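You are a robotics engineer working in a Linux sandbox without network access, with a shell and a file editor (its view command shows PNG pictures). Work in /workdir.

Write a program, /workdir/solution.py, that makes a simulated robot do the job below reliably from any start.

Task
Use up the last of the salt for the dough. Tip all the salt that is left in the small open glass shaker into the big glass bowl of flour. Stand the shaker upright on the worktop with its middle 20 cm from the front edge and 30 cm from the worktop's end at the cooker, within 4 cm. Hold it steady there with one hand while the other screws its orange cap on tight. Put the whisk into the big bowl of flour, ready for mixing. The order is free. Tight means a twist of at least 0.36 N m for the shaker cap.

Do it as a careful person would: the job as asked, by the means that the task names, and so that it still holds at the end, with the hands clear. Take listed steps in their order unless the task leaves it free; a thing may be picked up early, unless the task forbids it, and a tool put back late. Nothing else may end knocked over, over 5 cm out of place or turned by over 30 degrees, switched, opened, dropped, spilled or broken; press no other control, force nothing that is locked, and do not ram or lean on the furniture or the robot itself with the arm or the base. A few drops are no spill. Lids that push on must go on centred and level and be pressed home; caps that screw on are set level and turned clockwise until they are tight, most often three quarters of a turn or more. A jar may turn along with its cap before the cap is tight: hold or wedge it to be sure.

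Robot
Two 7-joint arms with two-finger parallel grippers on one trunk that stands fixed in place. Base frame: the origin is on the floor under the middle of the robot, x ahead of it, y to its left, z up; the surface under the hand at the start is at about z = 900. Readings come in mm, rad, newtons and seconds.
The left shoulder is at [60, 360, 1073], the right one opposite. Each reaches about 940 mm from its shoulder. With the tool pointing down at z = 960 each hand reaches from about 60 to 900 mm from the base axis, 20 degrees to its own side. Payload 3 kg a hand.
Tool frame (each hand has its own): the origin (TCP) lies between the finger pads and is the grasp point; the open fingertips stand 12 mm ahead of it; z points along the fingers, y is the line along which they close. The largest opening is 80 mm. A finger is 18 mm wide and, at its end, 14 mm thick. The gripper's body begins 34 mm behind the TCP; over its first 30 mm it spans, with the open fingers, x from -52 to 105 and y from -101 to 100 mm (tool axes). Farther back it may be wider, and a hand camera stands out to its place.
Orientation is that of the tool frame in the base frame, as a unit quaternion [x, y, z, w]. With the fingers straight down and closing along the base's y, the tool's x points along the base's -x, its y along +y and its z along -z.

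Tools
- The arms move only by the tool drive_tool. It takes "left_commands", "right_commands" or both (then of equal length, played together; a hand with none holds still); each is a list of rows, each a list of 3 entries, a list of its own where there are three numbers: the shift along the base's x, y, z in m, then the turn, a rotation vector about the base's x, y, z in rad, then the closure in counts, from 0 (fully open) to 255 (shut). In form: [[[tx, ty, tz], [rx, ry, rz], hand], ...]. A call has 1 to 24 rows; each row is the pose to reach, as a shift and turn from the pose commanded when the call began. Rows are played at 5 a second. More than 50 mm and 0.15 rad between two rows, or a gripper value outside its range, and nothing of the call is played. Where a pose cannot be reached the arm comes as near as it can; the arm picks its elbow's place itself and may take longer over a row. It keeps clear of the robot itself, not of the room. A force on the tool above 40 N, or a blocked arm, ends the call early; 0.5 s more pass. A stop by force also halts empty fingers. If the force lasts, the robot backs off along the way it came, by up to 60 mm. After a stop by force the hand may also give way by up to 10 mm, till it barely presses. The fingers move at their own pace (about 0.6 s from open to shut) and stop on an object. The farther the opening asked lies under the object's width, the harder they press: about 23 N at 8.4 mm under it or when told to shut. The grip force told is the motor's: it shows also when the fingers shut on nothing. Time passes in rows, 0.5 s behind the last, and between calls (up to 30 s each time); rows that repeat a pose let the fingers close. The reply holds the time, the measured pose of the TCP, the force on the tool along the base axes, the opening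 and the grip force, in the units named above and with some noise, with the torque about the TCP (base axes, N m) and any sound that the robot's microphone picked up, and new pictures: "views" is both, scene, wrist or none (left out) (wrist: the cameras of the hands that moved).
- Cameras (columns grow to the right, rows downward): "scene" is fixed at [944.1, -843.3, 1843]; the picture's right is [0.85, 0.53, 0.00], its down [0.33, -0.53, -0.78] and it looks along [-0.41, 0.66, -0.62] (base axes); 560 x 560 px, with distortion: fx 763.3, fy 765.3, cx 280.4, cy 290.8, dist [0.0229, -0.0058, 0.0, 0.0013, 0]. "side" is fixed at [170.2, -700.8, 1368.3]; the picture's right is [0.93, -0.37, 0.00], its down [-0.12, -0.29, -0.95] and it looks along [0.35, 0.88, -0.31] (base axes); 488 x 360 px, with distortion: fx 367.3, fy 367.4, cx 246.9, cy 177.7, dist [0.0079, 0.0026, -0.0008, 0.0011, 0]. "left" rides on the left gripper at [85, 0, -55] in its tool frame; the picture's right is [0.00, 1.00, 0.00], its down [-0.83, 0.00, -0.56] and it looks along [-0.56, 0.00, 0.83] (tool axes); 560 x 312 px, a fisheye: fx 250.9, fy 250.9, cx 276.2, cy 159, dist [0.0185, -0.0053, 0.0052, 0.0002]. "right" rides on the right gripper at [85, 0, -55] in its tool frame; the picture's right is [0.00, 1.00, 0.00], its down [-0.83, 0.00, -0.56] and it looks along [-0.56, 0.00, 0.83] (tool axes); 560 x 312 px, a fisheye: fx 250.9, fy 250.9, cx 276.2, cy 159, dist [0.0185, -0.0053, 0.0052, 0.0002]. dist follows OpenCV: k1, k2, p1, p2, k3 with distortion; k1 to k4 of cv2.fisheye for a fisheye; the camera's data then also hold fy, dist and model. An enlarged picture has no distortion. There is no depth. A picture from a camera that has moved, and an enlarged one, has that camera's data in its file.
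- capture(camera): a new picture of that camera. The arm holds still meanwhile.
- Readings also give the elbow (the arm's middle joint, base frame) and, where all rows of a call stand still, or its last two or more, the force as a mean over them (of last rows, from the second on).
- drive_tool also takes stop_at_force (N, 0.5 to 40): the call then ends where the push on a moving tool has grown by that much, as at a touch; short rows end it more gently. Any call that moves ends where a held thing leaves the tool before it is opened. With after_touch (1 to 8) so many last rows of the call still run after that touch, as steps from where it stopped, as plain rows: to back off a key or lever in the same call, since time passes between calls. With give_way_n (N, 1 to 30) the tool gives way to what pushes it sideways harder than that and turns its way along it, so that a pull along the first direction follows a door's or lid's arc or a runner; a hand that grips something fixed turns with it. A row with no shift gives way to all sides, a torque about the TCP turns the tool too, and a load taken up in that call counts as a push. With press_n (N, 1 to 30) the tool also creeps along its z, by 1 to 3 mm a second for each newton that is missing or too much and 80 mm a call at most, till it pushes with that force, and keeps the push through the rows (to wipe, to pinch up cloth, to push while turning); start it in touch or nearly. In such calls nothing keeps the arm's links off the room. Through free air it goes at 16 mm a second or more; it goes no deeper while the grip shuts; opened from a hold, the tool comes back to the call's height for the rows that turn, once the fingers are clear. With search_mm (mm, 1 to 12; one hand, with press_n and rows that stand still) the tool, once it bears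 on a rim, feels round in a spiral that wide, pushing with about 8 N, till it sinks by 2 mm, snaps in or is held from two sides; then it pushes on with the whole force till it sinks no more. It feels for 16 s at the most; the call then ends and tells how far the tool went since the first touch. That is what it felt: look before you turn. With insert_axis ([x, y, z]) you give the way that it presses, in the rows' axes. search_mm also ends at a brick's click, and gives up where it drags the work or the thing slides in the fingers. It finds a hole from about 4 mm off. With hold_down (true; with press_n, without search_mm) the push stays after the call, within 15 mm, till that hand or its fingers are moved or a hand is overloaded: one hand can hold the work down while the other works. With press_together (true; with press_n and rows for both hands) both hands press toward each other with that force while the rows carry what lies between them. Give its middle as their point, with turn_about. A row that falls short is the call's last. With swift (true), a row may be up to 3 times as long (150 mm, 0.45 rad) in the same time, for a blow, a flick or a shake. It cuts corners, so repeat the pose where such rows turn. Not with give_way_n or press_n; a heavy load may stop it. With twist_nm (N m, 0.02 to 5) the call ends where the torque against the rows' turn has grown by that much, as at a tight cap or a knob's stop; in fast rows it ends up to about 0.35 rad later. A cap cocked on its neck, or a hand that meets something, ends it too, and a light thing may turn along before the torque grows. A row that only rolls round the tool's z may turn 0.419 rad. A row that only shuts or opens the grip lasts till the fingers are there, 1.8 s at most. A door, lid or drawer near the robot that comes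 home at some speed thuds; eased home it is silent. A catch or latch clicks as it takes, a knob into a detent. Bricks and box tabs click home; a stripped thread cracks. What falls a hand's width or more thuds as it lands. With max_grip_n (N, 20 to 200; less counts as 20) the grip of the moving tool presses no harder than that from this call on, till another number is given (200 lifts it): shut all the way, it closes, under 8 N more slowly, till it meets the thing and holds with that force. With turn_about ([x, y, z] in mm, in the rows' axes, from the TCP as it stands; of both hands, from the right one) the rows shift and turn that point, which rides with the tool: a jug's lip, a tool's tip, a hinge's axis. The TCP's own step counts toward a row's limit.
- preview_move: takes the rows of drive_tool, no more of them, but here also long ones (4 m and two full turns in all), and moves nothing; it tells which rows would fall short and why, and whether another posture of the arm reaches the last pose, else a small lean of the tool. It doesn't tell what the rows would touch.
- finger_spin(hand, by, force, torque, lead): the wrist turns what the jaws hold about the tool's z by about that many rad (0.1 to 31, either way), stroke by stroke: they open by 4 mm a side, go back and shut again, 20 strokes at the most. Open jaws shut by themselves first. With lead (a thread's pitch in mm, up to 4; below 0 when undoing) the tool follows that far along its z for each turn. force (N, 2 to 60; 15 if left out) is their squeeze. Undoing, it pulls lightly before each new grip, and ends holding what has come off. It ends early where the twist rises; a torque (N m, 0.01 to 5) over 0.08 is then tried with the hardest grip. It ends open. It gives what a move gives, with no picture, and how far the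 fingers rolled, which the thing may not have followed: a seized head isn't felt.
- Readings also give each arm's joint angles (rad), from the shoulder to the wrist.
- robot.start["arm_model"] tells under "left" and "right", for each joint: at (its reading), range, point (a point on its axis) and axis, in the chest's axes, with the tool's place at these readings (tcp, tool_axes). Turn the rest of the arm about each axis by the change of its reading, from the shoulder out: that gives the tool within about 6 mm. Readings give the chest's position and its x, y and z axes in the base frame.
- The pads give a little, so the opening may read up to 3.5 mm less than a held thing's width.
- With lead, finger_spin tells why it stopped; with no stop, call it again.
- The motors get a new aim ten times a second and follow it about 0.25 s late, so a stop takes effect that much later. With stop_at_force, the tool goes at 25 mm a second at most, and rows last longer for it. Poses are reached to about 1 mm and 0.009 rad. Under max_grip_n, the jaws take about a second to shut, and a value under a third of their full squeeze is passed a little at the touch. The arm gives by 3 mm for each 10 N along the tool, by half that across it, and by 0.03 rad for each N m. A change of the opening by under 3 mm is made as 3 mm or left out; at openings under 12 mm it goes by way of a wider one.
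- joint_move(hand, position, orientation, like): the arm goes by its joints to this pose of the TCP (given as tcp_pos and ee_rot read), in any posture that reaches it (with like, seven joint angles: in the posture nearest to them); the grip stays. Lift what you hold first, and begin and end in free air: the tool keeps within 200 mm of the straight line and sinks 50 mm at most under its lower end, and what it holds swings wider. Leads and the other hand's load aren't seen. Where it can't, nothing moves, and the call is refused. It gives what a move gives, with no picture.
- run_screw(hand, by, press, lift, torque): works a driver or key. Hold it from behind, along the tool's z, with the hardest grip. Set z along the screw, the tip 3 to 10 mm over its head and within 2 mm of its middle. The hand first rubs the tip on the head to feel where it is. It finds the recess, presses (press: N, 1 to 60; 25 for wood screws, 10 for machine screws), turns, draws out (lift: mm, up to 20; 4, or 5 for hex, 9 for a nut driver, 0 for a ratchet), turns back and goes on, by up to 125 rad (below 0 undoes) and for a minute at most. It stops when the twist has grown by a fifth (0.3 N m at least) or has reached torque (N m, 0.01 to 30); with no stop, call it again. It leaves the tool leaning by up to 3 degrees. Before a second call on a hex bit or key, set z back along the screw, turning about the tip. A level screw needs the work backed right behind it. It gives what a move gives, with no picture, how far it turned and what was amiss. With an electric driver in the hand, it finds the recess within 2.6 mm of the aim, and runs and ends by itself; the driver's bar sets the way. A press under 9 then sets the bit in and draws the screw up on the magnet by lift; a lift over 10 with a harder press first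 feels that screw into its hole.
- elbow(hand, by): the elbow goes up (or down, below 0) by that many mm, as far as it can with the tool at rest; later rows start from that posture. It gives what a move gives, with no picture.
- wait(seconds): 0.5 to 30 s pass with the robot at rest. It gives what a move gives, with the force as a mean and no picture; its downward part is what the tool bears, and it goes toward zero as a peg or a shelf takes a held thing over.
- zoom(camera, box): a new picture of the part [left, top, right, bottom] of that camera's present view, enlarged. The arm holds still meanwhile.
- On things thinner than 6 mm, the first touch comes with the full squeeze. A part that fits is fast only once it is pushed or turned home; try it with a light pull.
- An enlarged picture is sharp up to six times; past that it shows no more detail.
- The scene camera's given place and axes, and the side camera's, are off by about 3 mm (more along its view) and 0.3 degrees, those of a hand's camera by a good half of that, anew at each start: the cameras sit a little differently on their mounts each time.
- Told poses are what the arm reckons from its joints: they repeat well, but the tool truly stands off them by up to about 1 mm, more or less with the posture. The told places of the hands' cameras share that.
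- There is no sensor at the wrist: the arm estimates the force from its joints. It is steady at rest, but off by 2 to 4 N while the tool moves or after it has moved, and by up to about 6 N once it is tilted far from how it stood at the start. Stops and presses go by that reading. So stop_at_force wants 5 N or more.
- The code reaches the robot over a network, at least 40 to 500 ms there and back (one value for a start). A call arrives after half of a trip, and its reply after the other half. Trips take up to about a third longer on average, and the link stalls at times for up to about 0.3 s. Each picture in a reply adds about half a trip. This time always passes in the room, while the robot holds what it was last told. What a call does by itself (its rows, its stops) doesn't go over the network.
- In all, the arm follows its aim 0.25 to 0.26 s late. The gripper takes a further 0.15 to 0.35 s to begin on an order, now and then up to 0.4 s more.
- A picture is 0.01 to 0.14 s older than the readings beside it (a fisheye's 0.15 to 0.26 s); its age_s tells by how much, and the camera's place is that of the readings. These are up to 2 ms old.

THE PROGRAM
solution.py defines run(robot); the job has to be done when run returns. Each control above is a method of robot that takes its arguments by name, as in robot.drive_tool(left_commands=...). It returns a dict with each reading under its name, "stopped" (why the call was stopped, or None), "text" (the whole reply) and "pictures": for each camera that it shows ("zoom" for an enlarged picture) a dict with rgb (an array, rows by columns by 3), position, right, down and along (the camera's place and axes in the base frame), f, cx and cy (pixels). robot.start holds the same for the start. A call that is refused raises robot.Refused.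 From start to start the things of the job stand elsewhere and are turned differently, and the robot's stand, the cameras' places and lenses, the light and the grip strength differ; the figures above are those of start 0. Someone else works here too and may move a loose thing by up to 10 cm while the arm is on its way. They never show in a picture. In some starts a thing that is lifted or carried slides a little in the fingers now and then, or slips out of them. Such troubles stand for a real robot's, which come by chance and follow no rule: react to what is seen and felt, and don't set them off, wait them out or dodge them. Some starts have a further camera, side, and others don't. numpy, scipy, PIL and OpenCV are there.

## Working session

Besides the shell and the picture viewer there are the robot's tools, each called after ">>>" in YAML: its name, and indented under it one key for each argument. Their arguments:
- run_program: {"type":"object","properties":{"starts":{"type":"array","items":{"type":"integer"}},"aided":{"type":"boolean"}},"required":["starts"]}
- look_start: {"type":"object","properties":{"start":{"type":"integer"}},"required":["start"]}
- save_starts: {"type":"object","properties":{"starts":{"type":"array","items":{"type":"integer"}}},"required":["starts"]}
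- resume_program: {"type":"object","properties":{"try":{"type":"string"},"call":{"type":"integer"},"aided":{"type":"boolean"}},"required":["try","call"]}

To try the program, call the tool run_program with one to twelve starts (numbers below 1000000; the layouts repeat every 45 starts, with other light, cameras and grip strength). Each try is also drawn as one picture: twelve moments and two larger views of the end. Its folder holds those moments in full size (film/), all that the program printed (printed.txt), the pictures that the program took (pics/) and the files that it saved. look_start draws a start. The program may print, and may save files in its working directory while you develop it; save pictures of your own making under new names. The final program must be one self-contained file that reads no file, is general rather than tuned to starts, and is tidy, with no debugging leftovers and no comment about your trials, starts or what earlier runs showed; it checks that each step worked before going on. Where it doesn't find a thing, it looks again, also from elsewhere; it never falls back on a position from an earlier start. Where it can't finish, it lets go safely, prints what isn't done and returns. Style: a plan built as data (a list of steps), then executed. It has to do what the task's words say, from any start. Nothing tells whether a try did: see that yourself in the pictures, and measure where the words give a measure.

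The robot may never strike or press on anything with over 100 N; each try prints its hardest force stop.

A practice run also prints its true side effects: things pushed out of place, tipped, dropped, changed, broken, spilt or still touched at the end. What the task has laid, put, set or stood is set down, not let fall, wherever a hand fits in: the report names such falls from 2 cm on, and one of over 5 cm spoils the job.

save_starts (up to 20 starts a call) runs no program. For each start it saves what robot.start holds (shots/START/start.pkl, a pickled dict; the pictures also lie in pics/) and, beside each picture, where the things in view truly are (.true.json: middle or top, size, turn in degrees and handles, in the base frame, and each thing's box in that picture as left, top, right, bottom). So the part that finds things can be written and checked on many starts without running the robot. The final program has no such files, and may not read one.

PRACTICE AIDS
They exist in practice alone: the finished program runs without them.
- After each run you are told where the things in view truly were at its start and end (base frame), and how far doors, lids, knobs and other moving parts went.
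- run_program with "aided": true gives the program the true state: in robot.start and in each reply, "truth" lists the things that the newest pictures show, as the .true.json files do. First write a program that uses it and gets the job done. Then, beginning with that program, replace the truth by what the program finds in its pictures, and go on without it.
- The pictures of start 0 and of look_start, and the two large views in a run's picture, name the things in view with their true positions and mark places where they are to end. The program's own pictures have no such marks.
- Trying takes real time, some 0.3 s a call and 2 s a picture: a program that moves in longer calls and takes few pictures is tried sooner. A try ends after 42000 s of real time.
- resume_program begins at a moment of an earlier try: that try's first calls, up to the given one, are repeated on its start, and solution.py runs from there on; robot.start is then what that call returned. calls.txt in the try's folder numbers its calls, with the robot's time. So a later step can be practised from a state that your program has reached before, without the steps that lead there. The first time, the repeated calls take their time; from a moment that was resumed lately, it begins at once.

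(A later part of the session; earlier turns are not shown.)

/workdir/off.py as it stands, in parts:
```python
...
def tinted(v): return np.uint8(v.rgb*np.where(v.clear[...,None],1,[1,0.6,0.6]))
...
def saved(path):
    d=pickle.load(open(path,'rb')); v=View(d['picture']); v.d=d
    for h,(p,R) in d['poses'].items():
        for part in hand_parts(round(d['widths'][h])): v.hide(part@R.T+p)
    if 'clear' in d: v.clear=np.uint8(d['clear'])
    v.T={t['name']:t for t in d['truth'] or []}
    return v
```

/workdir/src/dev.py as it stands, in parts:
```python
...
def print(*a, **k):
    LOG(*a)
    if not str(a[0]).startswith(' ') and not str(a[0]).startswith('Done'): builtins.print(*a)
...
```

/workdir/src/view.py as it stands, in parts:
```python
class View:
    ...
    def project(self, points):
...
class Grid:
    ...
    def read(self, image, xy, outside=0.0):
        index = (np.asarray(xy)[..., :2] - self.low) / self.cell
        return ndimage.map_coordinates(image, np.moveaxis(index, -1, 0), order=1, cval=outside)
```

```bash
cd /workdir && cat src/const.py src/core.py src/body.py src/rig.py src/dev.py; cat mk.sh sm2.sh sm.sh
```

```text
"""Empty the salt shaker into the bowl of flour, stand it in its place, screw its cap on, put the whisk in the bowl.

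Lengths are in mm and angles in rad, in the robot's base frame. Things are found with the cameras on the hands.
"""
import functools
from collections import namedtuple

import cv2
import numpy as np
from scipy import ndimage, optimize, spatial
from scipy.spatial.transform import Rotation

DEG = np.pi / 180
UP = np.array([0.0, 0.0, 1.0])

# The job: the shaker's place, measured from the worktop's front edge and from its end at the cooker.
PLACE_FROM_FRONT, PLACE_FROM_END, PLACE_TOLERANCE = 200.0, 300.0, 40.0
TIGHT_NM = 0.36

# The things.
TOP = 900.0
BOWL_RADIUS, RIM = 130.5, TOP + 118.0
SHAKER_RADIUS, RING_RADIUS, BORE_RADIUS, SHAKER_HEIGHT = 22.0, 16.5, 15.55, 98.0
MOUTH = TOP + SHAKER_HEIGHT
CAP_RADIUS, CAP_HEIGHT, CAP_OVERLAP = 21.0, 21.5, 15.0
CAPPED_TOP = MOUTH + 4.0
CAP_PROFILE = [(0, 18.5), (-0.3, 19.6), (-0.9, 20.4), (-1.7, 20.85)] + [
    (depth, CAP_RADIUS) for depth in np.linspace(-2.6, -CAP_HEIGHT, 12)]
HANDLE_RADIUS, HANDLE_LENGTH, WHISK_LENGTH = 12.5, 115.0, 273.0


class Trouble(Exception):
    """A step did not go as it should."""


def unit(v):
    v = np.asarray(v, float)
    return v / np.linalg.norm(v)


def heading(azimuth):
    return np.array([np.cos(azimuth), np.sin(azimuth), 0.0])


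def turn(vector):
    return cv2.Rodrigues(np.asarray(vector, float))[0]


def turn_between(a, b):
    """Rotation vector, in base axes, that takes orientation a to b."""
    return Rotation.from_matrix(b @ a.T).as_rotvec()


def at(xy, z):
    return np.array([xy[0], xy[1], z], float)


def tool_axes(azimuth, dip):
    """Tool orientation with level jaws: the fingers point along the azimuth,
    dip rad under the horizontal, and the camera is on the upper or front side."""
    z = heading(azimuth) * np.cos(dip) - UP * np.sin(dip)
    x = heading(azimuth) * np.sin(dip) + UP * np.cos(dip)
    return np.column_stack([x, np.cross(z, x), z])


class Arm:
    """Kinematics of one arm, to choose postures that keep clear of the joints' limits."""

    def __init__(self, model, chest, chest_axes):
        axes = np.array(chest_axes, float).T
        self.home = np.array(model["at"])
        self.low, self.high = np.array(model["range"]).T
        self.points = np.array(model["point"]) @ axes.T + chest
        self.axes = np.array([unit(a) for a in model["axis"]]) @ axes.T
        self.tcp = axes @ model["tcp"] + chest
        self.tool = Rotation.from_matrix(axes @ np.array(model["tool_axes"]).T).as_matrix()

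    def forward(self, q):
        R, t = np.eye(3), np.zeros(3)
        points, axes = np.empty((7, 3)), np.empty((7, 3))
        for i in range(7):
            points[i], axes[i] = R @ self.points[i] + t, R @ self.axes[i]
            R = R @ turn(self.axes[i] * (q[i] - self.home[i]))
            t = points[i] - R @ self.points[i]
        return R @ self.tcp + t, R @ self.tool, points, axes

    def solve(self, p, R, seed, rest=None, margin=0.06, steps=80):
        q = np.array(seed, float)
        low, high = self.low + margin, self.high - margin
        for k in range(steps):
            p0, R0, points, axes = self.forward(q)
            e = np.r_[(p - p0) / 300.0, turn_between(R0, R)]
            J = np.vstack([np.cross(axes, p0 - points).T / 300.0, axes.T])
            free = np.ones(7)
            for _ in range(2):
                Jf = J * free
                inverse = Jf.T @ np.linalg.inv(Jf @ Jf.T + 1e-3 * np.eye(6))
                dq = inverse @ e
                if rest is not None and k < steps - 15:
                    pull = 0.3 * (rest - q) * np.array([1, 1, 1, .3, .5, .3, .1]) * free
                    dq += pull - inverse @ (Jf @ pull)
                stuck = ((q <= low) & (dq < 0)) | ((q >= high) & (dq > 0))
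                if not stuck.any():
                    break
                free[stuck] = 0
            q = np.clip(q + dq * min(1.0, 0.3 / (np.abs(dq).max() + 1e-9)), low, high)
            if np.abs(dq).max() < 1e-3:
                break
        p0, R0 = self.forward(q)[:2]
        ok = np.linalg.norm(p - p0) < 1.0 and np.linalg.norm(turn_between(R0, R)) < 0.01
        return q if ok else None

    def follows(self, q, poses):
        for p, R in poses:
            q = self.solve(p, R, q)
            if q is None:
                return False
        return True

    def upright_rests(self, p):
        """Elbow-up postures that face p, with the last joint in three parts of its range."""
        dx, dy = (p - self.points[0])[:2]
        facing = np.arctan2(dy, dx) * self.axes[0][2]
        return [[facing, 0.3, 0, 1.8, 0, 1.2, self.low[6] + share * (self.high[6] - self.low[6])]
                for share in (0.5, 0.15, 0.85)]


def box_points(low, high, spacing=10.0):
    sides = [np.linspace(a, b, int((b - a) / spacing) + 2) for a, b in zip(low, high)]
    grid = np.stack(np.meshgrid(*sides, indexing="ij"), -1)
    shell = np.ones(grid.shape[:3], bool)
    shell[1:-1, 1:-1, 1:-1] = False
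    return grid[shell]


@functools.lru_cache(maxsize=None)
def hand_parts(opening):
    """Convex parts of a hand in its tool frame, each as points on its surface."""
    gap = opening / 2
    finger = [box_points((-9, gap, -10), (9, gap + 15, 12), 6),
              np.vstack([box_points((-9, gap + 2, -11), (9, gap + 16, -10), 6),
                         box_points((-11, gap + 8, -34), (11, gap + 27, -24), 6)])]
    palm = [box_points((-20, y, -100), (20, y + 34, -34), 8) for y in range(-102, 102, 34)]
    for part in palm:
        part[:, 0] *= 1 + (-34 - part[:, 2]) / 120
    camera = box_points((-12, -12, -25), (12, 12, 0), 8) @ turn([0, -0.593, 0]).T + [85, 0, -55]
    stalk = np.vstack([box_points((-5, -5, -5), (5, 5, 5), 20) + at
                       for at in np.linspace((85, 0, -68), (20, 0, -100), 8)])
    block = box_points((-52, -15, -82), (-28, 15, -38), 8)
    wrist = np.array([48 * heading(a) + UP * z for a in np.arange(0, 6.28, 0.2) for z in range(-265, -99, 15)])
    return finger + [part * [1, -1, 1] for part in finger] + palm + [camera, stalk, block, wrist]


def hand_points(p, R, opening):
    return np.vstack(hand_parts(round(opening))) @ R.T + p


class Pillar:
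    """Room taken by a round thing that stands on the worktop."""

    def __init__(self, centre, radius, top):
        self.centre, self.radius, self.top = np.array(centre[:2]), radius, top

    def distance(self, points):
        beside = np.linalg.norm(points[:, :2] - self.centre, axis=1) - self.radius
        return np.hypot(np.maximum(beside, 0), np.maximum(points[:, 2] - self.top, 0)).min()


class OtherHand:
    def __init__(self, p, R, opening):
        self.tree = spatial.cKDTree(hand_points(p, R, opening))

    def distance(self, points):
        return self.tree.query(points)[0].min() - 1.0


def clearance(p, R, opening, obstacles):
    points = hand_points(p, R, opening)
    return min([obstacle.distance(points) for obstacle in obstacles], default=np.inf)


class Rig:
    """The two arms and their cameras."""

    def __init__(self, robot):
        self.robot, self.now = robot, dict(robot.start)
        self.closure = {hand: self.counts(self.width(hand)) for hand in ("left", "right")}
        self.arms, self.lenses, self.mounts = {}, {}, {}
        for hand in self.closure:
            self.arms[hand] = Arm(self.now["arm_model"][hand], self.now["chest position"], self.now["chest axes"])
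            self.lenses[hand] = self.call("capture", camera=hand)["pictures"][hand]
            p, R = self.pose(hand)
            view = View(self.lenses[hand])
            self.mounts[hand] = (view.position - p) @ R, view.axes @ R

    @staticmethod
    def counts(opening):
        return int(np.clip(round(255 * (1 - opening / 80)), 0, 255))

    def call(self, name, **arguments):
        try:
            reply = getattr(self.robot, name)(**arguments)
        except self.robot.Refused as refusal:
            raise Trouble(f"{name} was refused ({refusal})") from None
        self.now.update(reply)
        return reply

    def pose(self, hand):
        return np.array(self.now[hand + "_tcp_pos"], float), Rotation.from_quat(self.now[hand + "_ee_rot"]).as_matrix()

    def joints(self, hand):
        return np.array(self.now[hand + "_joint angles"], float)

    def width(self, hand):
        return self.now[hand + "_grip_width"]

    def twist(self, hand):
        return self.now[hand + "_wrist_torque"][2]

    def play(self, hand, poses, **options):
        """Drive through the poses, one a row. Returns why it was stopped, or None."""
        for first in range(0, len(poses), 24):
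            p0, R0 = self.pose(hand)
            rows = [[((p - p0) / 1000).tolist(), turn_between(R0, R).tolist(), self.closure[hand]]
                    for p, R in poses[first:first + 24]]
            stopped = self.call("drive_tool", **{hand + "_commands": rows}, **options)["stopped"]
            if stopped:
                return stopped
        return None

    def line(self, hand, waypoints, step, swing):
        """Rows along straight lines from where the hand is through the waypoints."""
        poses = [self.pose(hand)]
        for p, R in waypoints:
            p0, R0 = poses[-1]
            w = turn_between(R0, R0 if R is None else R)
            n = int(np.ceil(max(np.linalg.norm(p - p0) / step, np.linalg.norm(w) / swing, 1)))
            poses += [(p0 + (p - p0) * k / n, turn(w * k / n) @ R0) for k in range(1, n + 1)]
        return poses[1:] + poses[-1:]

    def travel(self, hand, waypoints, step=35.0, swing=0.12, **options):
        """Move through the waypoints; anything but arriving is trouble."""
        poses = self.line(hand, waypoints, step, swing)
        stopped = self.play(hand, poses, **options)
        if stopped:
            raise Trouble(f"the {hand} hand was stopped: {stopped}")
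        self.expect(hand, *poses[-1])

    def move(self, hand, p, R=None, **options):
        self.travel(hand, [(p, R)], **options)

    def feel(self, hand, p, force, step=3.0):
        """Move slowly toward p until something is touched. Returns why it was stopped, or None."""
        return self.play(hand, self.line(hand, [(p, None)], step, 0.1), stop_at_force=force)

    def expect(self, hand, p, R):
        p0, R0 = self.pose(hand)
        if np.linalg.norm(p - p0) > 6 or np.linalg.norm(turn_between(R0, R)) > 0.06:
            raise Trouble(f"the {hand} hand did not reach its pose")

    def swing_to(self, hand, p, R, q):
        """Go by the joints into the posture q, through free air."""
        self.call("joint_move", hand=hand, position=p.tolist(), like=q.tolist(),
                  orientation=Rotation.from_matrix(R).as_quat().tolist())
        self.expect(hand, p, R)

    def grip(self, hand, opening, **options):
        self.closure[hand] = self.counts(opening)
        self.play(hand, [self.pose(hand)] * 3, **options)
        return self.width(hand)

    def posture(self, hand, poses, rests=None):
        """Joint angles at the first pose from which the arm can follow all the poses, or None."""
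        arm = self.arms[hand]
        for rest in arm.upright_rests(poses[0][0]) if rests is None else rests:
            first = arm.solve(*poses[0], rest, np.array(rest))
            if first is not None and arm.follows(first, poses[1:]):
                return first
        return None

    def masked(self, picture, own, level):
        """A view without the parts hidden by the camera's own hand or by the other hand above that level."""
        view = View(picture)
        for hand in self.closure:
            p, R = self.pose(hand)
            for part in hand_parts(round(self.width(hand))):
                points = part @ R.T + p
                if hand == own or points[:, 2].max() > level:
                    view.hide(points)
        return view

    def look(self, hand):
        return self.masked(self.call("capture", camera=hand)["pictures"][hand], hand, TOP)

    def camera(self, hand):
        """The hand's camera where it is now, without a new picture."""
        p, R = self.pose(hand)
        view = View(self.lenses[hand])
        view.position, view.axes = p + R @ self.mounts[hand][0], self.mounts[hand][1] @ R.T
        return view

    def zoom(self, hand, point, radius):
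        """An enlarged view of the ball of that radius round a point."""
        view = self.camera(hand)
        pixels = view.project(spokes(point, unit(point - view.position), [radius], 12)[:, 0])[0]
        side = int(np.clip(np.ptp(pixels, axis=0).max(), 90, view.size.min() - 2))
        left, top = np.clip(pixels.mean(0) - side / 2, 0, view.size - 1 - side).astype(int).tolist()
        reply = self.call("zoom", camera=hand, box=[left, top, left + side, top + side])
        return self.masked(reply["pictures"]["zoom"], hand, point[2])


# ---- development logging
np.set_printoptions(precision=1, suppress=True, linewidth=220)
_TRUTH = {}
_N = [0]
import builtins
def LOG(*a, **k):
    with open('log.txt', 'a') as f: builtins.print(*a, file=f)
def print(*a, **k):
    LOG(*a)
    if not str(a[0]).startswith(' ') and not str(a[0]).startswith('Done'): builtins.print(*a)
_call = Rig.call
def _logged(self, name, **k):
    r = _call(self, name, **k); _N[0] += 1
    h = k.get('hand') or ('left' if 'left_commands' in k else 'right' if 'right_commands' in k else None)
    o = f"  [{_N[0]}] t{r.get('time')} {name} {k.get('camera','')}"
    if h: o += f"{h} n{len(k.get(h+'_commands',[]))} {r[h+'_tcp_pos']} F{r[h+'_force']} w{r[h+'_grip_width']} " + ' '.join(f'{a}={b}' for a, b in k.items() if a in ('stop_at_force','twist_nm','press_n'))
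    if r.get('stopped'): o += f" STOP {r['stopped']}"
    snd = [l for l in r.get('text','').split('\n') if 'sound' in l.lower() or 'heard' in l.lower()]
    if snd: o += ' SOUND ' + str(snd)
    for t in r.get('truth') or []:
        if r.get('pictures') and t['name'] in ('salt shaker','shaker cap','whisk','glass mixing bowl'):
            v = (t['centre'], t.get('tilt'), t.get('yaw'))
            if _TRUTH.get(t['name']) != v: o += f"\n        TRUE {t['name']} {v}"
            _TRUTH[t['name']] = v
    print(o, flush=True)
    return r
Rig.call = _logged
def _wrap(cls, name):
    f = getattr(cls, name)
    def g(self, *a, **k):
        r = f(self, *a, **k); print('    ->', name, r, flush=True); return r
    setattr(cls, name, g)
for _n in ('sight_corner','sight_bowl','sight_shaker','sight_cap','sight_whisk','stroke_range'): _wrap(Job, _n)
def _ang(R): return np.degrees([np.arctan2(R[1,0],R[0,0]) if R[2,2]<-0.99 else np.arctan2(R[1,2],R[0,2]), np.arcsin(-R[2,2])])
_ch = Job.choose
def _choose(self, what, hands, options, opening, obstacles, rests=None):
    g = _ch(self, what, hands, options, opening, obstacles, rests); print('    -> choose', what, g.hand, g.p, _ang(g.R), g.q, 'room', round(clearance(g.p, g.R, opening, obstacles))if obstacles else ''); return g
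Job.choose = _choose
_cp = Job.carry_pose
def _carry(self, hand, options, opening, obstacles):
    p, R = _cp(self, hand, options, opening, obstacles); print('    -> carry', p, _ang(R), 'room', round(min(999, clearance(p, R, opening, obstacles)))); return p, R
Job.carry_pose = _carry

import pickle
_mk = Rig.masked
def _masked(self, picture, own, level):
    v = _mk(self, picture, own, level)
    pickle.dump(dict(clear=v.clear.astype(bool), picture={k: picture[k] for k in picture}, poses={h: self.pose(h) for h in self.closure}, widths={h: self.width(h) for h in self.closure}, truth=self.now.get('truth')), open(f'v{_N[0]:03d}.pkl', 'wb'))
    return v
Rig.masked = _masked
#!/bin/bash
cd /workdir
cat src/const.py src/core.py src/view.py src/see.py src/body.py src/rig.py src/job.py > solution.py
[ "$1" = final ] || cat src/dev.py $1 >> solution.py
python3 -c "import solution" && wc -l solution.py
#!/bin/bash
for d in /workdir/runs/$1_start*; do echo -n "${d##*/}: "; grep -E 'SOUND|GRAIN after|^CAP|HANDLE|press_n|stroke True|sight_.* None|While|NOT' $d/log.txt | sed -E 's/.*press_n.*/SEARCH/; s/stroke True False/tw/; s/CAP \[.*\] //; s/(\.[0-9]{2})[0-9]+/\1/; s/ +-> sight_//; s/While trying to [^:]*:/!!/; s/GRAIN after/gr/' | cut -c1-90 | tr '\n' ';'; echo; done
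#!/bin/bash
# short summary of runs: ./sm.sh 014
for d in /workdir/runs/$1_start*; do echo "#### $d"; grep -E "${2:-While|SOUND|NOT|GRAIN|RING|CAP|Error|Trace|press_n}" $d/log.txt | cut -c1-${3:-220}; done
```

```bash
cd /workdir && grep -n -B12 -A8 'passed its limit' runs/022_start21/log.txt | cut -c1-260; echo ------; grep -n -A25 '== take_whisk' runs/022_start24/log.txt | cut -c1-240 | head -70
```

```text
23-  [13] t18.8 drive_tool right n5 [783.8, -93.1, 1104.6] F[-0.4, -1.9, -1.0] w80.1 
24-  [14] tNone zoom right
25-    -> sight_shaker Sighting(point=array([788.8, -95.2, 998. ]), azimuth=0.0)
26-  [15] t20.4 drive_tool right n4 [788.4, -95.4, 1029.5] F[0.1, -0.1, -1.4] w80.1 
27-  [16] tNone zoom right
28-    -> sight_shaker Sighting(point=array([788.3, -95. , 998. ]), azimuth=0.0)
29-  [17] t22.2 drive_tool right n3 [788.3, -95.4, 1029.6] F[0.0, -0.1, -1.2] w69.9 
30-  [18] t25.2 drive_tool right n12 [788.4, -94.3, 975.2] F[-1.9, 0.4, 0.7] w69.9 stop_at_force=7
31-  [19] t26.8 drive_tool right n3 [788.2, -94.4, 975.1] F[-2.0, -0.6, -0.8] w43.2 
32-    -> carry [ 601.1 -165.7  975.1] [-45.6  69.9] room 35
33-  [20] t28.2 drive_tool right n4 [788.1, -94.9, 1015.4] F[-0.9, -2.7, -2.2] w43.2 
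34-  [21] t31.4 drive_tool right n13 [601.4, -164.9, 1014.9] F[-2.1, -1.0, -2.5] w43.2 
35:  [22] t34.0 drive_tool right n11 [601.1, -166.4, 974.6] F[-2.2, 0.5, 0.1] w43.2 stop_at_force=5 STOP stopped in row 11 (right hand): the force on the tool passed its limit at 40 N (the readings are from after the stop); the commanded pose is now the measur
36-  [23] t35.6 drive_tool right n3 [601.1, -166.4, 974.6] F[-2.3, 0.0, -0.4] w70.2 
37-  [24] t37.2 drive_tool right n5 [600.9, -166.1, 1086.0] F[0.7, -1.5, -0.1] w70.2 
38-== lift_shaker
39-    -> choose shaker right [ 601.1 -165.7  963. ] [100.   8.] [-0.2  0.4 -0.2  1.6  1.3  2.1  1.1] room 88
40-  [25] t39.2 drive_tool right n7 [552.4, -117.3, 1209.3] F[-1.6, -1.0, -1.8] w70.2 
41-  [26] t43.7 joint_move right n0 [635.7, -361.1, 1210.0] F[-0.2, 1.7, -3.5] w70.2 
42-  [27] t45.1 drive_tool right n3 [635.8, -361.0, 1209.9] F[0.0, 1.9, -3.7] w80.1 
43-  [28] t47.1 drive_tool right n7 [613.7, -239.0, 1062.7] F[0.3, -0.7, -4.1] w80.1 
------
190:== take_whisk
191-  [125] t232.4 drive_tool left n6 [466.1, -124.7, 1209.7] F[0.5, 0.0, -1.4] w79.6 
192-  [126] t236.9 joint_move left n0 [479.9, 330.3, 1374.8] F[0.4, 0.5, 1.4] w79.6 
193-  [127] tNone capture left
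194-    -> sight_whisk Sighting(point=array([748.8, 744.7, 914.5]), azimuth=np.float64(3.133528823351033))
195-While trying to put the whisk into the bowl: no hand can get at the whisk.
196-  [128] t242.3 drive_tool left n3 [480.2, 330.1, 1374.7] F[0.6, 0.5, 1.4] w79.6 
197-  [129] t243.5 drive_tool right n3 [430.0, -399.9, 1349.6] F[-0.3, -0.3, 0.3] w79.6 
198:== take_whisk
199-  [130] tNone capture left
200-    -> sight_whisk Sighting(point=array([751.3, 744.7, 914.5]), azimuth=np.float64(3.134949237447689))
201-While trying to put the whisk into the bowl: no hand can get at the whisk.
202-  [131] t248.7 drive_tool left n3 [480.2, 330.1, 1374.7] F[0.6, 0.6, 1.3] w79.6 
203-  [132] t249.9 drive_tool right n3 [430.0, -399.9, 1349.6] F[-0.3, -0.4, 0.2] w79.6 
204:== take_whisk
205-  [133] tNone capture left
206-    -> sight_whisk Sighting(point=array([752.3, 744.7, 914.5]), azimuth=np.float64(3.1337088698183346))
207-While trying to put the whisk into the bowl: no hand can get at the whisk.
208-  [134] t255.3 drive_tool left n3 [480.2, 330.1, 1374.7] F[0.6, 0.5, 1.3] w79.6 
209-  [135] t256.5 drive_tool right n3 [430.0, -399.9, 1349.6] F[-0.4, -0.3, 0.2] w79.6 
210:== take_whisk
211-  [136] tNone capture left
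212-    -> sight_whisk Sighting(point=array([751.3, 744.7, 914.5]), azimuth=np.float64(3.1366520031326317))
213-While trying to put the whisk into the bowl: no hand can get at the whisk.
214-  [137] t261.9 drive_tool left n3 [480.2, 330.1, 1374.7] F[0.6, 0.5, 1.3] w79.6 
215-  [138] t263.1 drive_tool right n3 [430.0, -399.9, 1349.6] F[-0.3, -0.3, 0.2] w79.6 
216:== take_whisk
217-  [139] tNone capture left
218-    -> sight_whisk Sighting(point=array([756.9, 744.8, 914.5]), azimuth=np.float64(3.131407833536014))
219-While trying to put the whisk into the bowl: no hand can get at the whisk.
220-  [140] t268.4 drive_tool left n3 [480.2, 330.1, 1374.7] F[0.6, 0.6, 1.3] w79.6 
221-  [141] t269.6 drive_tool right n3 [430.0, -399.9, 1349.6] F[-0.4, -0.3, 0.2] w79.6 
222-Done: find the worktop's corner and the bowl.
223-Done: tip the salt into the bowl.
224-Done: stand the shaker in its place and screw its cap on.
225-NOT done: put the whisk into the bowl.
```

```bash
cd /workdir && cat src/view.py src/see.py; cat off.py
```

```text
class View:
    """One picture with its camera: projects base-frame points and samples colours at them."""

    def __init__(self, picture):
        self.rgb = np.asarray(picture["rgb"], np.float32)
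        self.position = np.array(picture["position"], float)
        self.axes = np.array([picture["right"], picture["down"], picture["along"]], float)
        self.focal = np.array([picture["f"], picture.get("fy", picture["f"])])
        self.centre = np.array([picture["cx"], picture["cy"]])
        self.dist = picture["dist"] if picture.get("model") == "fisheye" else None
        self.size = np.array(self.rgb.shape[1::-1])
        self.clear = np.ones(self.rgb.shape[:2], np.uint8)

    def project(self, points):
        d = (np.asarray(points, float) - self.position) @ self.axes.T
        r = np.hypot(d[..., 0], d[..., 1]) + 1e-9
        angle = np.arctan2(r, d[..., 2])
        if self.dist is None:
            radius = np.tan(np.minimum(angle, 1.5))
        else:
            radius = angle * (1 + sum(k * angle ** (2 * i + 2) for i, k in enumerate(self.dist)))
        return d[..., :2] * (radius / r)[..., None] * self.focal + self.centre, angle

    def hide(self, points):
        """Mark the outline of a convex body as blocking the view."""
        pixels, angle = self.project(points)
        ahead = (angle < 1.4) & (np.linalg.norm(points - self.position, axis=1) > 35)
        if ahead.sum() >= 3:
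            hull = cv2.convexHull(np.int32(pixels[ahead]))
            cv2.fillConvexPoly(self.clear, hull, 0)
            cv2.polylines(self.clear, [hull], True, 0, 5)

    def sample(self, points, image=None):
        """Values at a two-dimensional array of points, and which of the points are in sight."""
        pixels, angle = self.project(points)
        pixels = pixels.astype(np.float32)
        values = cv2.remap(self.rgb if image is None else image, pixels, None, cv2.INTER_LINEAR,
                           borderMode=cv2.BORDER_REPLICATE)
        seen = cv2.remap(self.clear, pixels, None, cv2.INTER_NEAREST) > 0
        return values, seen & (angle < 1.05)


class Grid:
    """A raster of the base frame's xy plane: rows run along x, columns along y."""

    def __init__(self, low, high, cell):
        self.low, self.cell = np.array(low[:2], float), cell
        self.x, self.y = np.meshgrid(np.arange(low[0], high[0], cell), np.arange(low[1], high[1], cell),
                                     indexing="ij")

    def points(self, z):
        return np.stack([self.x, self.y, np.full_like(self.x, z)], -1)

    def place(self, index):
        return self.low + np.array(index[:2]) * self.cell

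    def index(self, place):
        return tuple(np.round((place[:2] - self.low) / self.cell).astype(int))

    def read(self, image, xy, outside=0.0):
        index = (np.asarray(xy)[..., :2] - self.low) / self.cell
        return ndimage.map_coordinates(image, np.moveaxis(index, -1, 0), order=1, cval=outside)


def brightness(rgb):
    return np.log(rgb.mean(-1) + 8.0)


def tint(rgb):
    """Blue-against-red and green-against-both, free of the brightness."""
    r, g, b = np.moveaxis(np.log(rgb + 8.0), -1, 0)
    return np.stack([b - r, g - (r + b) / 2], -1)


def orangeness(rgb):
    """Above zero on the cap's orange; nearly linear across its outline."""
    r, g, b = np.moveaxis(rgb, -1, 0)
    return np.minimum(0.52 * r - b, 1.5 * (r - 1.12 * g)) - 6.0


def weighted(image, seen, kernel):
    """Mean of the image under the kernel at each cell, over the seen cells, and the share that is seen."""
    kernel = np.float32(kernel) / np.sum(kernel)
    share = cv2.filter2D(np.float32(seen), -1, kernel, borderType=cv2.BORDER_CONSTANT)
    total = cv2.filter2D(np.float32(image * seen), -1, kernel, borderType=cv2.BORDER_CONSTANT)
    return total / np.maximum(share, 0.05), share


def offsets(reach, cell):
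    n = int(np.ceil(reach / cell))
    return np.mgrid[-n:n + 1, -n:n + 1] * cell


def peaks(score, grid, least, apart, count):
    score, found = score.copy(), []
    while len(found) < count and score.max() > least:
        place = grid.place(np.unravel_index(score.argmax(), score.shape))
        found.append((place, float(score.max())))
        score[np.hypot(grid.x - place[0], grid.y - place[1]) < apart] = -np.inf
    return found


def miss(origin, rays, centre, axis, profile):
    """How far each ray passes outside a solid of revolution given as (height, radius) pairs."""
    heights, radii = np.array(profile, float).T
    middles = centre + heights[:, None] * axis
    reach = ((middles - origin) @ axis)[:, None] / (rays @ axis)
    hits = origin + reach[..., None] * rays
    return (np.linalg.norm(hits - middles[:, None], axis=-1) - radii[:, None]).min(0)


def spokes(centre, axis, radii, count=90):
    """Points on radial lines round an axis, as an array of lines by radii."""
    first = unit(np.cross(axis, [0.31, 0.95, 0.02]))
    angles = np.linspace(0, 2 * np.pi, count, endpoint=False)[:, None]
    ways = np.cos(angles) * first + np.sin(angles) * np.cross(axis, first)
    return centre + ways[:, None] * np.asarray(radii, float)[:, None]


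def fit_solid(view, points, centre, axis, profile, free_height, hinge, scale):
    """Fit the pose of a solid of revolution to points on its outline. It may tilt about the hinge only.
    Returns its centre, its axis and which of the points agree."""
    rays = points - view.position

    def pose(v):
        return centre + [v[0], v[1], v[2] * free_height], axis if hinge is None else turn(hinge * v[3] / 20) @ axis

    def misses(v):
        return np.r_[miss(view.position, rays, *pose(v), profile), 1e-3 * v]

    v = np.zeros(4)
    for softness in (4 * scale, scale):
        v = optimize.least_squares(misses, v, loss="cauchy", f_scale=softness).x
    return (*pose(v), np.abs(misses(v)[:-4]) < 2 * scale)


def find_corner(view):
    """The worktop's front corner at the cooker and the direction of its end edge, or None."""
    grid = Grid((200, -750), (900, 300), 2.0)
    rgb, seen = view.sample(grid.points(TOP))
    ahead = seen & (grid.x > 500) & (grid.x < 750) & (grid.y > -350) & (grid.y < 0)
    if ahead.sum() < 500:
        return None
    marble = np.median(rgb[ahead], 0)
    unlike = ((tint(rgb) - tint(marble)) ** 2).sum(-1) / 0.09 ** 2
    unlike += ((brightness(rgb) - brightness(marble)) / 0.3) ** 2
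    like = np.where(seen, np.exp(-unlike), np.nan)

    def best_step(origin, along, across, span, shifts):
        lines = origin + shifts[:, None, None] * across + span[:, None] * along
        step = grid.read(like, lines + 5 * across, np.nan) - grid.read(like, lines - 5 * across, np.nan)
        score = ndimage.gaussian_filter1d(np.nan_to_num(step).mean(1), 2.0)
        return score.max(), shifts[score.argmax()]

    fronts = []
    for angle in np.arange(-8, 8.1, 0.5) * DEG:
        back, left = heading(angle)[:2], heading(angle + np.pi / 2)[:2]
        score, shift = best_step(np.zeros(2), left, back, np.arange(-420, 280, 6.0), np.arange(250, 600, 1.0))
        fronts.append((score, angle, shift * back))
    score, angle, front = max(fronts, key=lambda f: f[0])
    back, left = heading(angle)[:2], heading(angle + np.pi / 2)[:2]
    end_score, shift = best_step(front, back, left, np.arange(10, 200, 3.0), np.arange(-700, -250, 1.0))
    if score < 0.25 or end_score < 0.3:
        return None
    return at(front + shift * left, TOP), angle


def find_bowl(view, low, high):
    """The middle of the big blue bowl, from the outline of its rim, or None."""
    grid = Grid(np.array(low[:2]) - 160, np.array(high[:2]) + 160, 2.5)
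    rgb, seen = view.sample(grid.points(RIM))
    blue = np.clip((tint(rgb)[..., 0] - 0.3) / 0.3, 0, 1)
    r = np.hypot(*offsets(BOWL_RADIUS + 25, grid.cell))
    inside, share = weighted(blue, seen, (r > BOWL_RADIUS - 24) & (r < BOWL_RADIUS - 6))
    outside, _ = weighted(blue, seen, (r > BOWL_RADIUS + 2) & (r < BOWL_RADIUS + 20))
    found = peaks((inside - outside) * np.minimum(share / 0.6, 1), grid, 0.3, 100, 1)
    if not found:
        return None
    centre = at(found[0][0], RIM)
    radii = np.arange(BOWL_RADIUS - 14, BOWL_RADIUS + 14, 0.5)
    lines = spokes(centre, UP, radii, 120)
    rgb, seen = view.sample(lines)
    rise = ndimage.gaussian_filter1d(rgb[..., 0], 2.5, axis=1, order=1)
    use = seen.all(1) & (rise.max(1) > 2.0)
    if use.sum() < 35:
        return None
    edge = lines[np.arange(len(lines)), rise.argmax(1)][use]
    centre, _, agree = fit_solid(view, edge, centre, UP, [(0, BOWL_RADIUS)], False, None, 1.2)
    return at(centre, TOP) if agree.sum() >= 30 else None


def ring_candidates(view, low, high, count=4):
    """Places where something like the shaker's dark mouth ring shows at the height of its mouth."""
    grid = Grid(low, high, 1.0)
    rgb, seen = view.sample(grid.points(MOUTH))
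    grey = cv2.GaussianBlur(brightness(rgb), (0, 0), 0.7)
    dark = np.minimum(cv2.morphologyEx(grey, cv2.MORPH_BLACKHAT, np.ones((9, 9), np.uint8)), 0.5)
    dx, dy = offsets(28, grid.cell)
    r, sector = np.hypot(dx, dy), np.floor(np.arctan2(dy, dx) / (np.pi / 4)) % 8
    on = np.sort([weighted(dark, seen, (np.abs(r - RING_RADIUS) < 1.3) & (sector == k))[0] for k in range(8)], 0)
    off, share = weighted(dark, seen, (r < 11) | ((r > 23) & (r < 27)))
    score = (on[1:5].mean(0) - off) * (share > 0.6)
    return [at(place, MOUTH) for place, _ in peaks(score, grid, 0.04, 25, count)]


def at_height(view, point, z):
    """A point moved along its line of sight to a known height, or None if its apparent size says otherwise."""
    drop = view.position[2] - z
    if abs(point[2] - z) > 5 + 0.07 * drop:
        return None
    return view.position + (point - view.position) * drop / (view.position[2] - point[2])


def fit_ring(view, centre, axis=UP, hinge=None):
    """Pose of the shaker's mouth ring near a guess, as centre and axis, or None."""
    for width in (5.0, 2.5, 1.6):
        step = 0.1
        radii = np.arange(RING_RADIUS - width - 2.5, RING_RADIUS + width + 2.5, step)
        lines = spokes(centre, axis, radii)
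        rgb, seen = view.sample(lines)
        grey = ndimage.gaussian_filter1d(rgb.mean(-1), 0.35 / step, axis=1)
        side = int(2.4 / step)
        flank = np.minimum(grey[:, :-2 * side], grey[:, 2 * side:])
        band = ndimage.uniform_filter1d(grey, int(1.8 / step) | 1, axis=1)[:, side:-side]
        depth = 1 - band / (flank + 1)
        use = seen.all(1) & (depth.max(1) > 0.2)
        if use.sum() < 30:
            return None
        deepest = np.where(depth > 0.2, band, np.inf).argmin(1)
        points = lines[np.arange(len(lines)), deepest + side][use]
        scale = max(0.2, 0.4 * np.linalg.norm(centre - view.position) / view.focal[0])
        centre, axis, agree = fit_solid(view, points, centre, axis, [(0, RING_RADIUS)], True, hinge, scale)
    return (centre, axis) if agree.sum() >= 45 else None


def fit_standing_shaker(view, mouth):
    found = fit_ring(view, mouth)
    return found and at_height(view, found[0], MOUTH)


def fit_mouth(view, centre):
    """The middle of the shaker's mouth seen from close above, from the inner edge of its dark ring, or None."""
    for reach in (6.0, 2.0, 1.2):
        lines = spokes(centre, UP, np.arange(BORE_RADIUS - reach, BORE_RADIUS + reach + 2, 0.1))
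        rgb, seen = view.sample(lines)
        grey = brightness(rgb)
        dark_behind = ndimage.uniform_filter1d(grey, 10, axis=1)[:, 12:] < np.median(grey.min(1)) + 0.55
        fall = -ndimage.gaussian_filter1d(grey, 2.5, axis=1, order=1)[:, :-12] * dark_behind
        use = seen.all(1) & (fall.max(1) > 0.03)
        if use.sum() < 40:
            return None
        edge = lines[np.arange(len(lines)), fall.argmax(1)][use]
        centre, _, agree = fit_solid(view, edge, centre, UP, [(0, BORE_RADIUS)], True, None, 0.2)
    return at_height(view, centre, MOUTH) if agree.sum() >= 55 else None


def cap_candidates(view, low, high, top):
    """Places of lone orange patches of about the cap's size whose top would be at that height."""
    grid = Grid(low, high, 1.5)
    rgb, seen = view.sample(grid.points(top - CAP_HEIGHT / 2))
    orange = np.float32(orangeness(rgb) > 0)
    r = np.hypot(*offsets(50, grid.cell))
    inside, share = weighted(orange, seen, r < 19)
    outside, _ = weighted(orange, seen, (r > 30) & (r < 48))
    score = cv2.GaussianBlur((inside - 2 * outside) * share, (0, 0), 2.0)
    return [at(place, top) for place, _ in peaks(score, grid, 0.45, 30, 3)]


def fit_cap(view, top, axis=UP, hinge=None):
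    """Pose of the cap from its orange outline, as the middle of its top and its axis, or None."""
    middle, step = top - axis * CAP_HEIGHT / 2, 0.1
    lines = spokes(middle, unit(view.position - middle), np.arange(6, 42, step), 120)
    rgb, seen = view.sample(lines)
    rows, along = np.arange(len(lines)), np.arange(lines.shape[1])
    orange = orangeness(rgb) > 0
    last = along[-1] - orange[:, ::-1].argmax(1)
    warm = ndimage.gaussian_filter1d(-tint(rgb)[..., 0], 2.0, axis=1)
    beyond = (along > last[:, None]) & (warm < np.median(warm[:, -1]) + 0.22)
    distance = np.linalg.norm(middle - view.position)
    pixel = distance / view.focal[0]
    fall = -ndimage.gaussian_filter1d(rgb[..., 0] - rgb[..., 2], max(2.0, pixel / step), axis=1, order=1)
    near = np.abs(along - beyond.argmax(1)[:, None]) < max(8, 2.5 * pixel / step)
    edge = np.where(near, fall, -np.inf).argmax(1)
    use = orange.any(1) & beyond.any(1) & seen[rows, np.minimum(edge + 10, along[-1])]
    if use.sum() < 40:
        return None
    top, axis, agree = fit_solid(view, lines[rows, edge][use], top, axis, CAP_PROFILE, True, hinge,
                                 max(0.0015 * distance, 0.5 * pixel))
    return (top, axis) if agree.sum() >= max(45, 0.6 * use.sum()) else None


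def fit_lone_cap(view, top):
    """The middle of a level cap's top. All of that has to be evenly orange, which egg yolks are not."""
    found = fit_cap(view, top)
    if found is None:
        return None
    rgb, seen = view.sample(spokes(found[0], UP, np.arange(12, 18.0)))
    grey = brightness(rgb)
    even = np.abs(grey - ndimage.uniform_filter(grey, (15, 5), mode=("wrap", "nearest"))) < 0.1
    return at_height(view, found[0], top[2]) if np.mean(seen & even & (orangeness(rgb) > 0)) > 0.9 else None


def blackness(rgb, seen):
    light = np.percentile(rgb.max(-1)[seen], 75)
    return np.clip((0.55 - rgb.max(-1) / light) / 0.15, 0, 1) * (np.abs(tint(rgb)[..., 0]) < 0.4)


def find_whisk(view, low, high, last_azimuth=None):
    """The whisk lying on the worktop: the middle of its handle and the azimuth toward its wires, or None."""
    grid = Grid(np.array(low[:2]) - 90, np.array(high[:2]) + 90, 2.0)
    rgb, seen = view.sample(grid.points(TOP + HANDLE_RADIUS + 2))
    if seen.mean() < 0.1:
        return None
    black = blackness(rgb, seen)
    dx, dy = offsets(75, grid.cell)
    angles, scores = np.arange(0, 180, 6) * DEG, []
    for angle in angles:
        along = np.abs(dx * np.cos(angle) + dy * np.sin(angle))
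        across = np.abs(dy * np.cos(angle) - dx * np.sin(angle))
        inside, share = weighted(black, seen, (along < 54) & (across < 9))
        outside, _ = weighted(black, seen, (along < 66) & (across > 17) & (across < 30))
        scores.append((inside - outside) * share)
    best = np.argmax(scores, 0)
    for place, _ in peaks(np.max(scores, 0), grid, 0.5, 60, 5):
        found = fit_whisk(view, at(place, TOP + HANDLE_RADIUS + 2), angles[best[grid.index(place)]], last_azimuth)
        if found is not None:
            return found
    return None


def fit_whisk(view, middle, angle, last_azimuth):
    """Refine the handle's line from its flanks and its collar, and tell which end bears the wires.
    From close by these may be out of sight; a handle that lies as it did then still points as it did."""
    def strip(along, across, rise=0.0):
        points = middle + along[:, None, None] * heading(angle) + across[:, None] * heading(angle + np.pi / 2)
        return view.sample(points + UP * rise)

    for _ in range(2):
        along, across = np.arange(-44, 45, 4.0), np.arange(-26, 26.1, 0.5)
        rgb, seen = strip(along, across)
        slope = ndimage.gaussian_filter1d(rgb.max(-1), 2.5, axis=1, order=1)
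        first, second = across[slope.argmin(1)], across[slope.argmax(1)]
        use = seen.all(1) & (second - first > 18) & (second - first < 34)
        if use.sum() < 8:
            return None
        gain, shift = np.polyfit(along[use], (first + second)[use] / 2, 1)
        middle, angle = middle + shift * heading(angle + np.pi / 2), angle + np.arctan(gain)
    if last_azimuth is not None and abs(np.cos(angle - last_azimuth)) > 0.8:
        angle += 0 if np.cos(angle - last_azimuth) > 0 else np.pi
    else:
        wires = []
        for way in (1, -1):
            rgb, seen = strip(way * np.arange(85, 200, 2.0), np.arange(-34, 34.1, 1.0), 12.0)
            thin = cv2.morphologyEx(np.log(rgb.max(-1) + 8), cv2.MORPH_BLACKHAT, np.ones((1, 15), np.uint8))
            off_bowl = (tint(rgb)[..., 0] > 0.5).mean(1) < 0.1
            wires.append(np.median((np.minimum(thin, 0.4) * seen).mean(1) * off_bowl))
        if max(wires) < 0.03 or max(wires) < 2 * min(wires):
            return None
        angle += 0 if wires[0] > wires[1] else np.pi
    along = np.arange(-85, 85.1, 0.5)
    rgb, seen = strip(along, np.array([-8.0, -6.5, 6.5, 8.0]))
    slope = ndimage.gaussian_filter1d(rgb.max(-1).mean(1), 3.0, order=1) * seen.all(1)
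    collar = along[np.where(along > 30, slope, -np.inf).argmax()]
    sight = middle + collar * heading(angle) - view.position
    collar -= 8 * abs(sight @ heading(angle) / sight[2])
    return middle + (collar - HANDLE_LENGTH / 2) * heading(angle), angle


def handle_in_bowl(view, bowl):
    """How clearly a black handle slopes up from the inside of the bowl and out over its rim, from 0 to 1."""
    grid = Grid(bowl - 190, bowl + 190, 2.0)
    r = np.hypot(grid.x - bowl[0], grid.y - bowl[1])
    rgb, seen = view.sample(grid.points(0) + UP * (RIM + 14 + 0.4 * (np.clip(r, 40, 170) - BOWL_RADIUS))[..., None])
    if seen.mean() < 0.5:
        return 0.0
    black, along, scores = blackness(rgb, seen) * seen, np.arange(-40, 41, 2.0)[:, None], []
    for azimuth in np.arange(0, 360, 3) * DEG:
        for skew in np.arange(-30, 31, 6) * DEG:
            line = bowl + 102 * heading(azimuth) + along * heading(azimuth + skew)
            across = np.array([-26, -22, -5, 0, 5, 22, 26])[:, None, None] * heading(azimuth + skew + np.pi / 2)
            share = grid.read(black, line + across).mean(1)
            scores.append(share[2:5].mean() - share[[0, 1, 5, 6]].mean())
    return max(scores)


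def graininess(view, foot):
    """How much more speckled the floor of the standing shaker is than the worktop beside it. Grains of salt
    make it so; the glass alone only makes streaks along the line of sight."""
    ahead = unit(at(foot - view.position, 0))
    along, across = np.mgrid[-16:12:0.2, -34:34:0.2]
    floor = at(foot, TOP + 8) + along[..., None] * ahead + across[..., None] * np.cross(UP, ahead)
    grey = brightness(view.sample(floor)[0])
    specks = np.abs(ndimage.gaussian_filter(grey, (2, 2.5)) - ndimage.gaussian_filter(grey, (4, 2.5)))
    return np.median(specks[np.abs(across) < 11]) / (np.median(specks[np.abs(across) > 27]) + 3e-4)
import pickle,glob,json,time,re,sys,os
from PIL import Image
for f in ['const','core','view','see','body','rig']: exec(open(f'/workdir/src/{f}.py').read())
np.set_printoptions(precision=2,suppress=True,linewidth=220)
def pic(path):
    d=json.load(open(path[:-4]+'.json')); d['rgb']=np.array(Image.open(path).convert('RGB')); return d
MOUNT=np.array([[0,1,0],[-.829,0,-.559],[-.559,0,.829]])
def load(path,width,ref=None):
    d=pic(path); v=View(d); r=View(pic(ref)) if ref else v
    R=Rotation.from_matrix(r.axes.T@MOUNT).as_matrix(); p=r.position-R@[85,0,-55]
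    for part in hand_parts(round(width)): v.hide(part@R.T+p)
    v.p,v.R=p,R
    return v
def tinted(v): return np.uint8(v.rgb*np.where(v.clear[...,None],1,[1,0.6,0.6]))
def dots(im,v,P,c=(0,255,0)):
    for u in v.project(np.reshape(P,(-1,3)))[0]: cv2.circle(im,(int(round(u[0]*8)),int(round(u[1]*8))),8,c,-1,cv2.LINE_AA,3)
    return im
def saved(path):
    d=pickle.load(open(path,'rb')); v=View(d['picture']); v.d=d
    for h,(p,R) in d['poses'].items():
        for part in hand_parts(round(d['widths'][h])): v.hide(part@R.T+p)
    if 'clear' in d: v.clear=np.uint8(d['clear'])
    v.T={t['name']:t for t in d['truth'] or []}
    return v
```

```bash
cd /workdir && ls runs/022_start24/ | tr '\n' ' '; cat > /tmp/a.py <<'E'
exec(open('/workdir/off.py').read())
v=saved('/workdir/runs/022_start24/v127.pkl')
for k,t in v.T.items(): print(k,{a:t[a] for a in t if a in('centre','yaw','size','top')})
im=tinted(v); im=cv2.resize(im,None,fx=2.4,fy=2.4,interpolation=cv2.INTER_CUBIC)
u=v.project(np.array([[748.8,744.7,914.5],[417,290,914]]))[0]*2.4
for a in u: cv2.circle(im,(int(a[0]),int(a[1])),5,(0,255,0),-1)
Image.fromarray(im).save('/tmp/m.png')
E
python3 /tmp/a.py; sed -n 30,36p runs/022_start21/log.txt
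```

```text
calls.txt film film.png log.txt pics printed.txt solution.py v005.pkl v007.pkl v009.pkl v010.pkl v014.pkl v016.pkl v029.pkl v030.pkl v034.pkl v036.pkl v038.pkl v044.pkl v049.pkl v050.pkl v053.pkl v054.pkl v059.pkl v061.pkl v065.pkl v071.pkl v076.pkl v077.pkl v124.pkl v127.pkl v130.pkl v133.pkl v136.pkl v139.pkl salt shaker {'centre': [541.0, -169.0, 949.0], 'size': [44.0, 44.0, 98.0], 'yaw': 139.0}
glass mixing bowl {'centre': [540.0, 70.0, 959.0], 'size': [261.0, 261.0, 118.0], 'yaw': -90.0}
worktop front {'top': [475.0, 300.0, 900.0], 'size': [1100.0, 230.0], 'yaw': -90.0}
whisk {'centre': [486.0, 290.0, 922.0], 'size': [273.0, 65.0, 61.0], 'yaw': 0.0}
shaker cap {'centre': [541.0, -169.0, 991.0], 'size': [42.0, 42.0, 22.0], 'yaw': 133.0}
  [18] t25.2 drive_tool right n12 [788.4, -94.3, 975.2] F[-1.9, 0.4, 0.7] w69.9 stop_at_force=7
  [19] t26.8 drive_tool right n3 [788.2, -94.4, 975.1] F[-2.0, -0.6, -0.8] w43.2 
    -> carry [ 601.1 -165.7  975.1] [-45.6  69.9] room 35
  [20] t28.2 drive_tool right n4 [788.1, -94.9, 1015.4] F[-0.9, -2.7, -2.2] w43.2 
  [21] t31.4 drive_tool right n13 [601.4, -164.9, 1014.9] F[-2.1, -1.0, -2.5] w43.2 
  [22] t34.0 drive_tool right n11 [601.1, -166.4, 974.6] F[-2.2, 0.5, 0.1] w43.2 stop_at_force=5 STOP stopped in row 11 (right hand): the force on the tool passed its limit at 40 N (the readings are from after the stop); the commanded pose is now the measured one
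  [23] t35.6 drive_tool right n3 [601.1, -166.4, 974.6] F[-2.3, 0.0, -0.4] w70.2 
```

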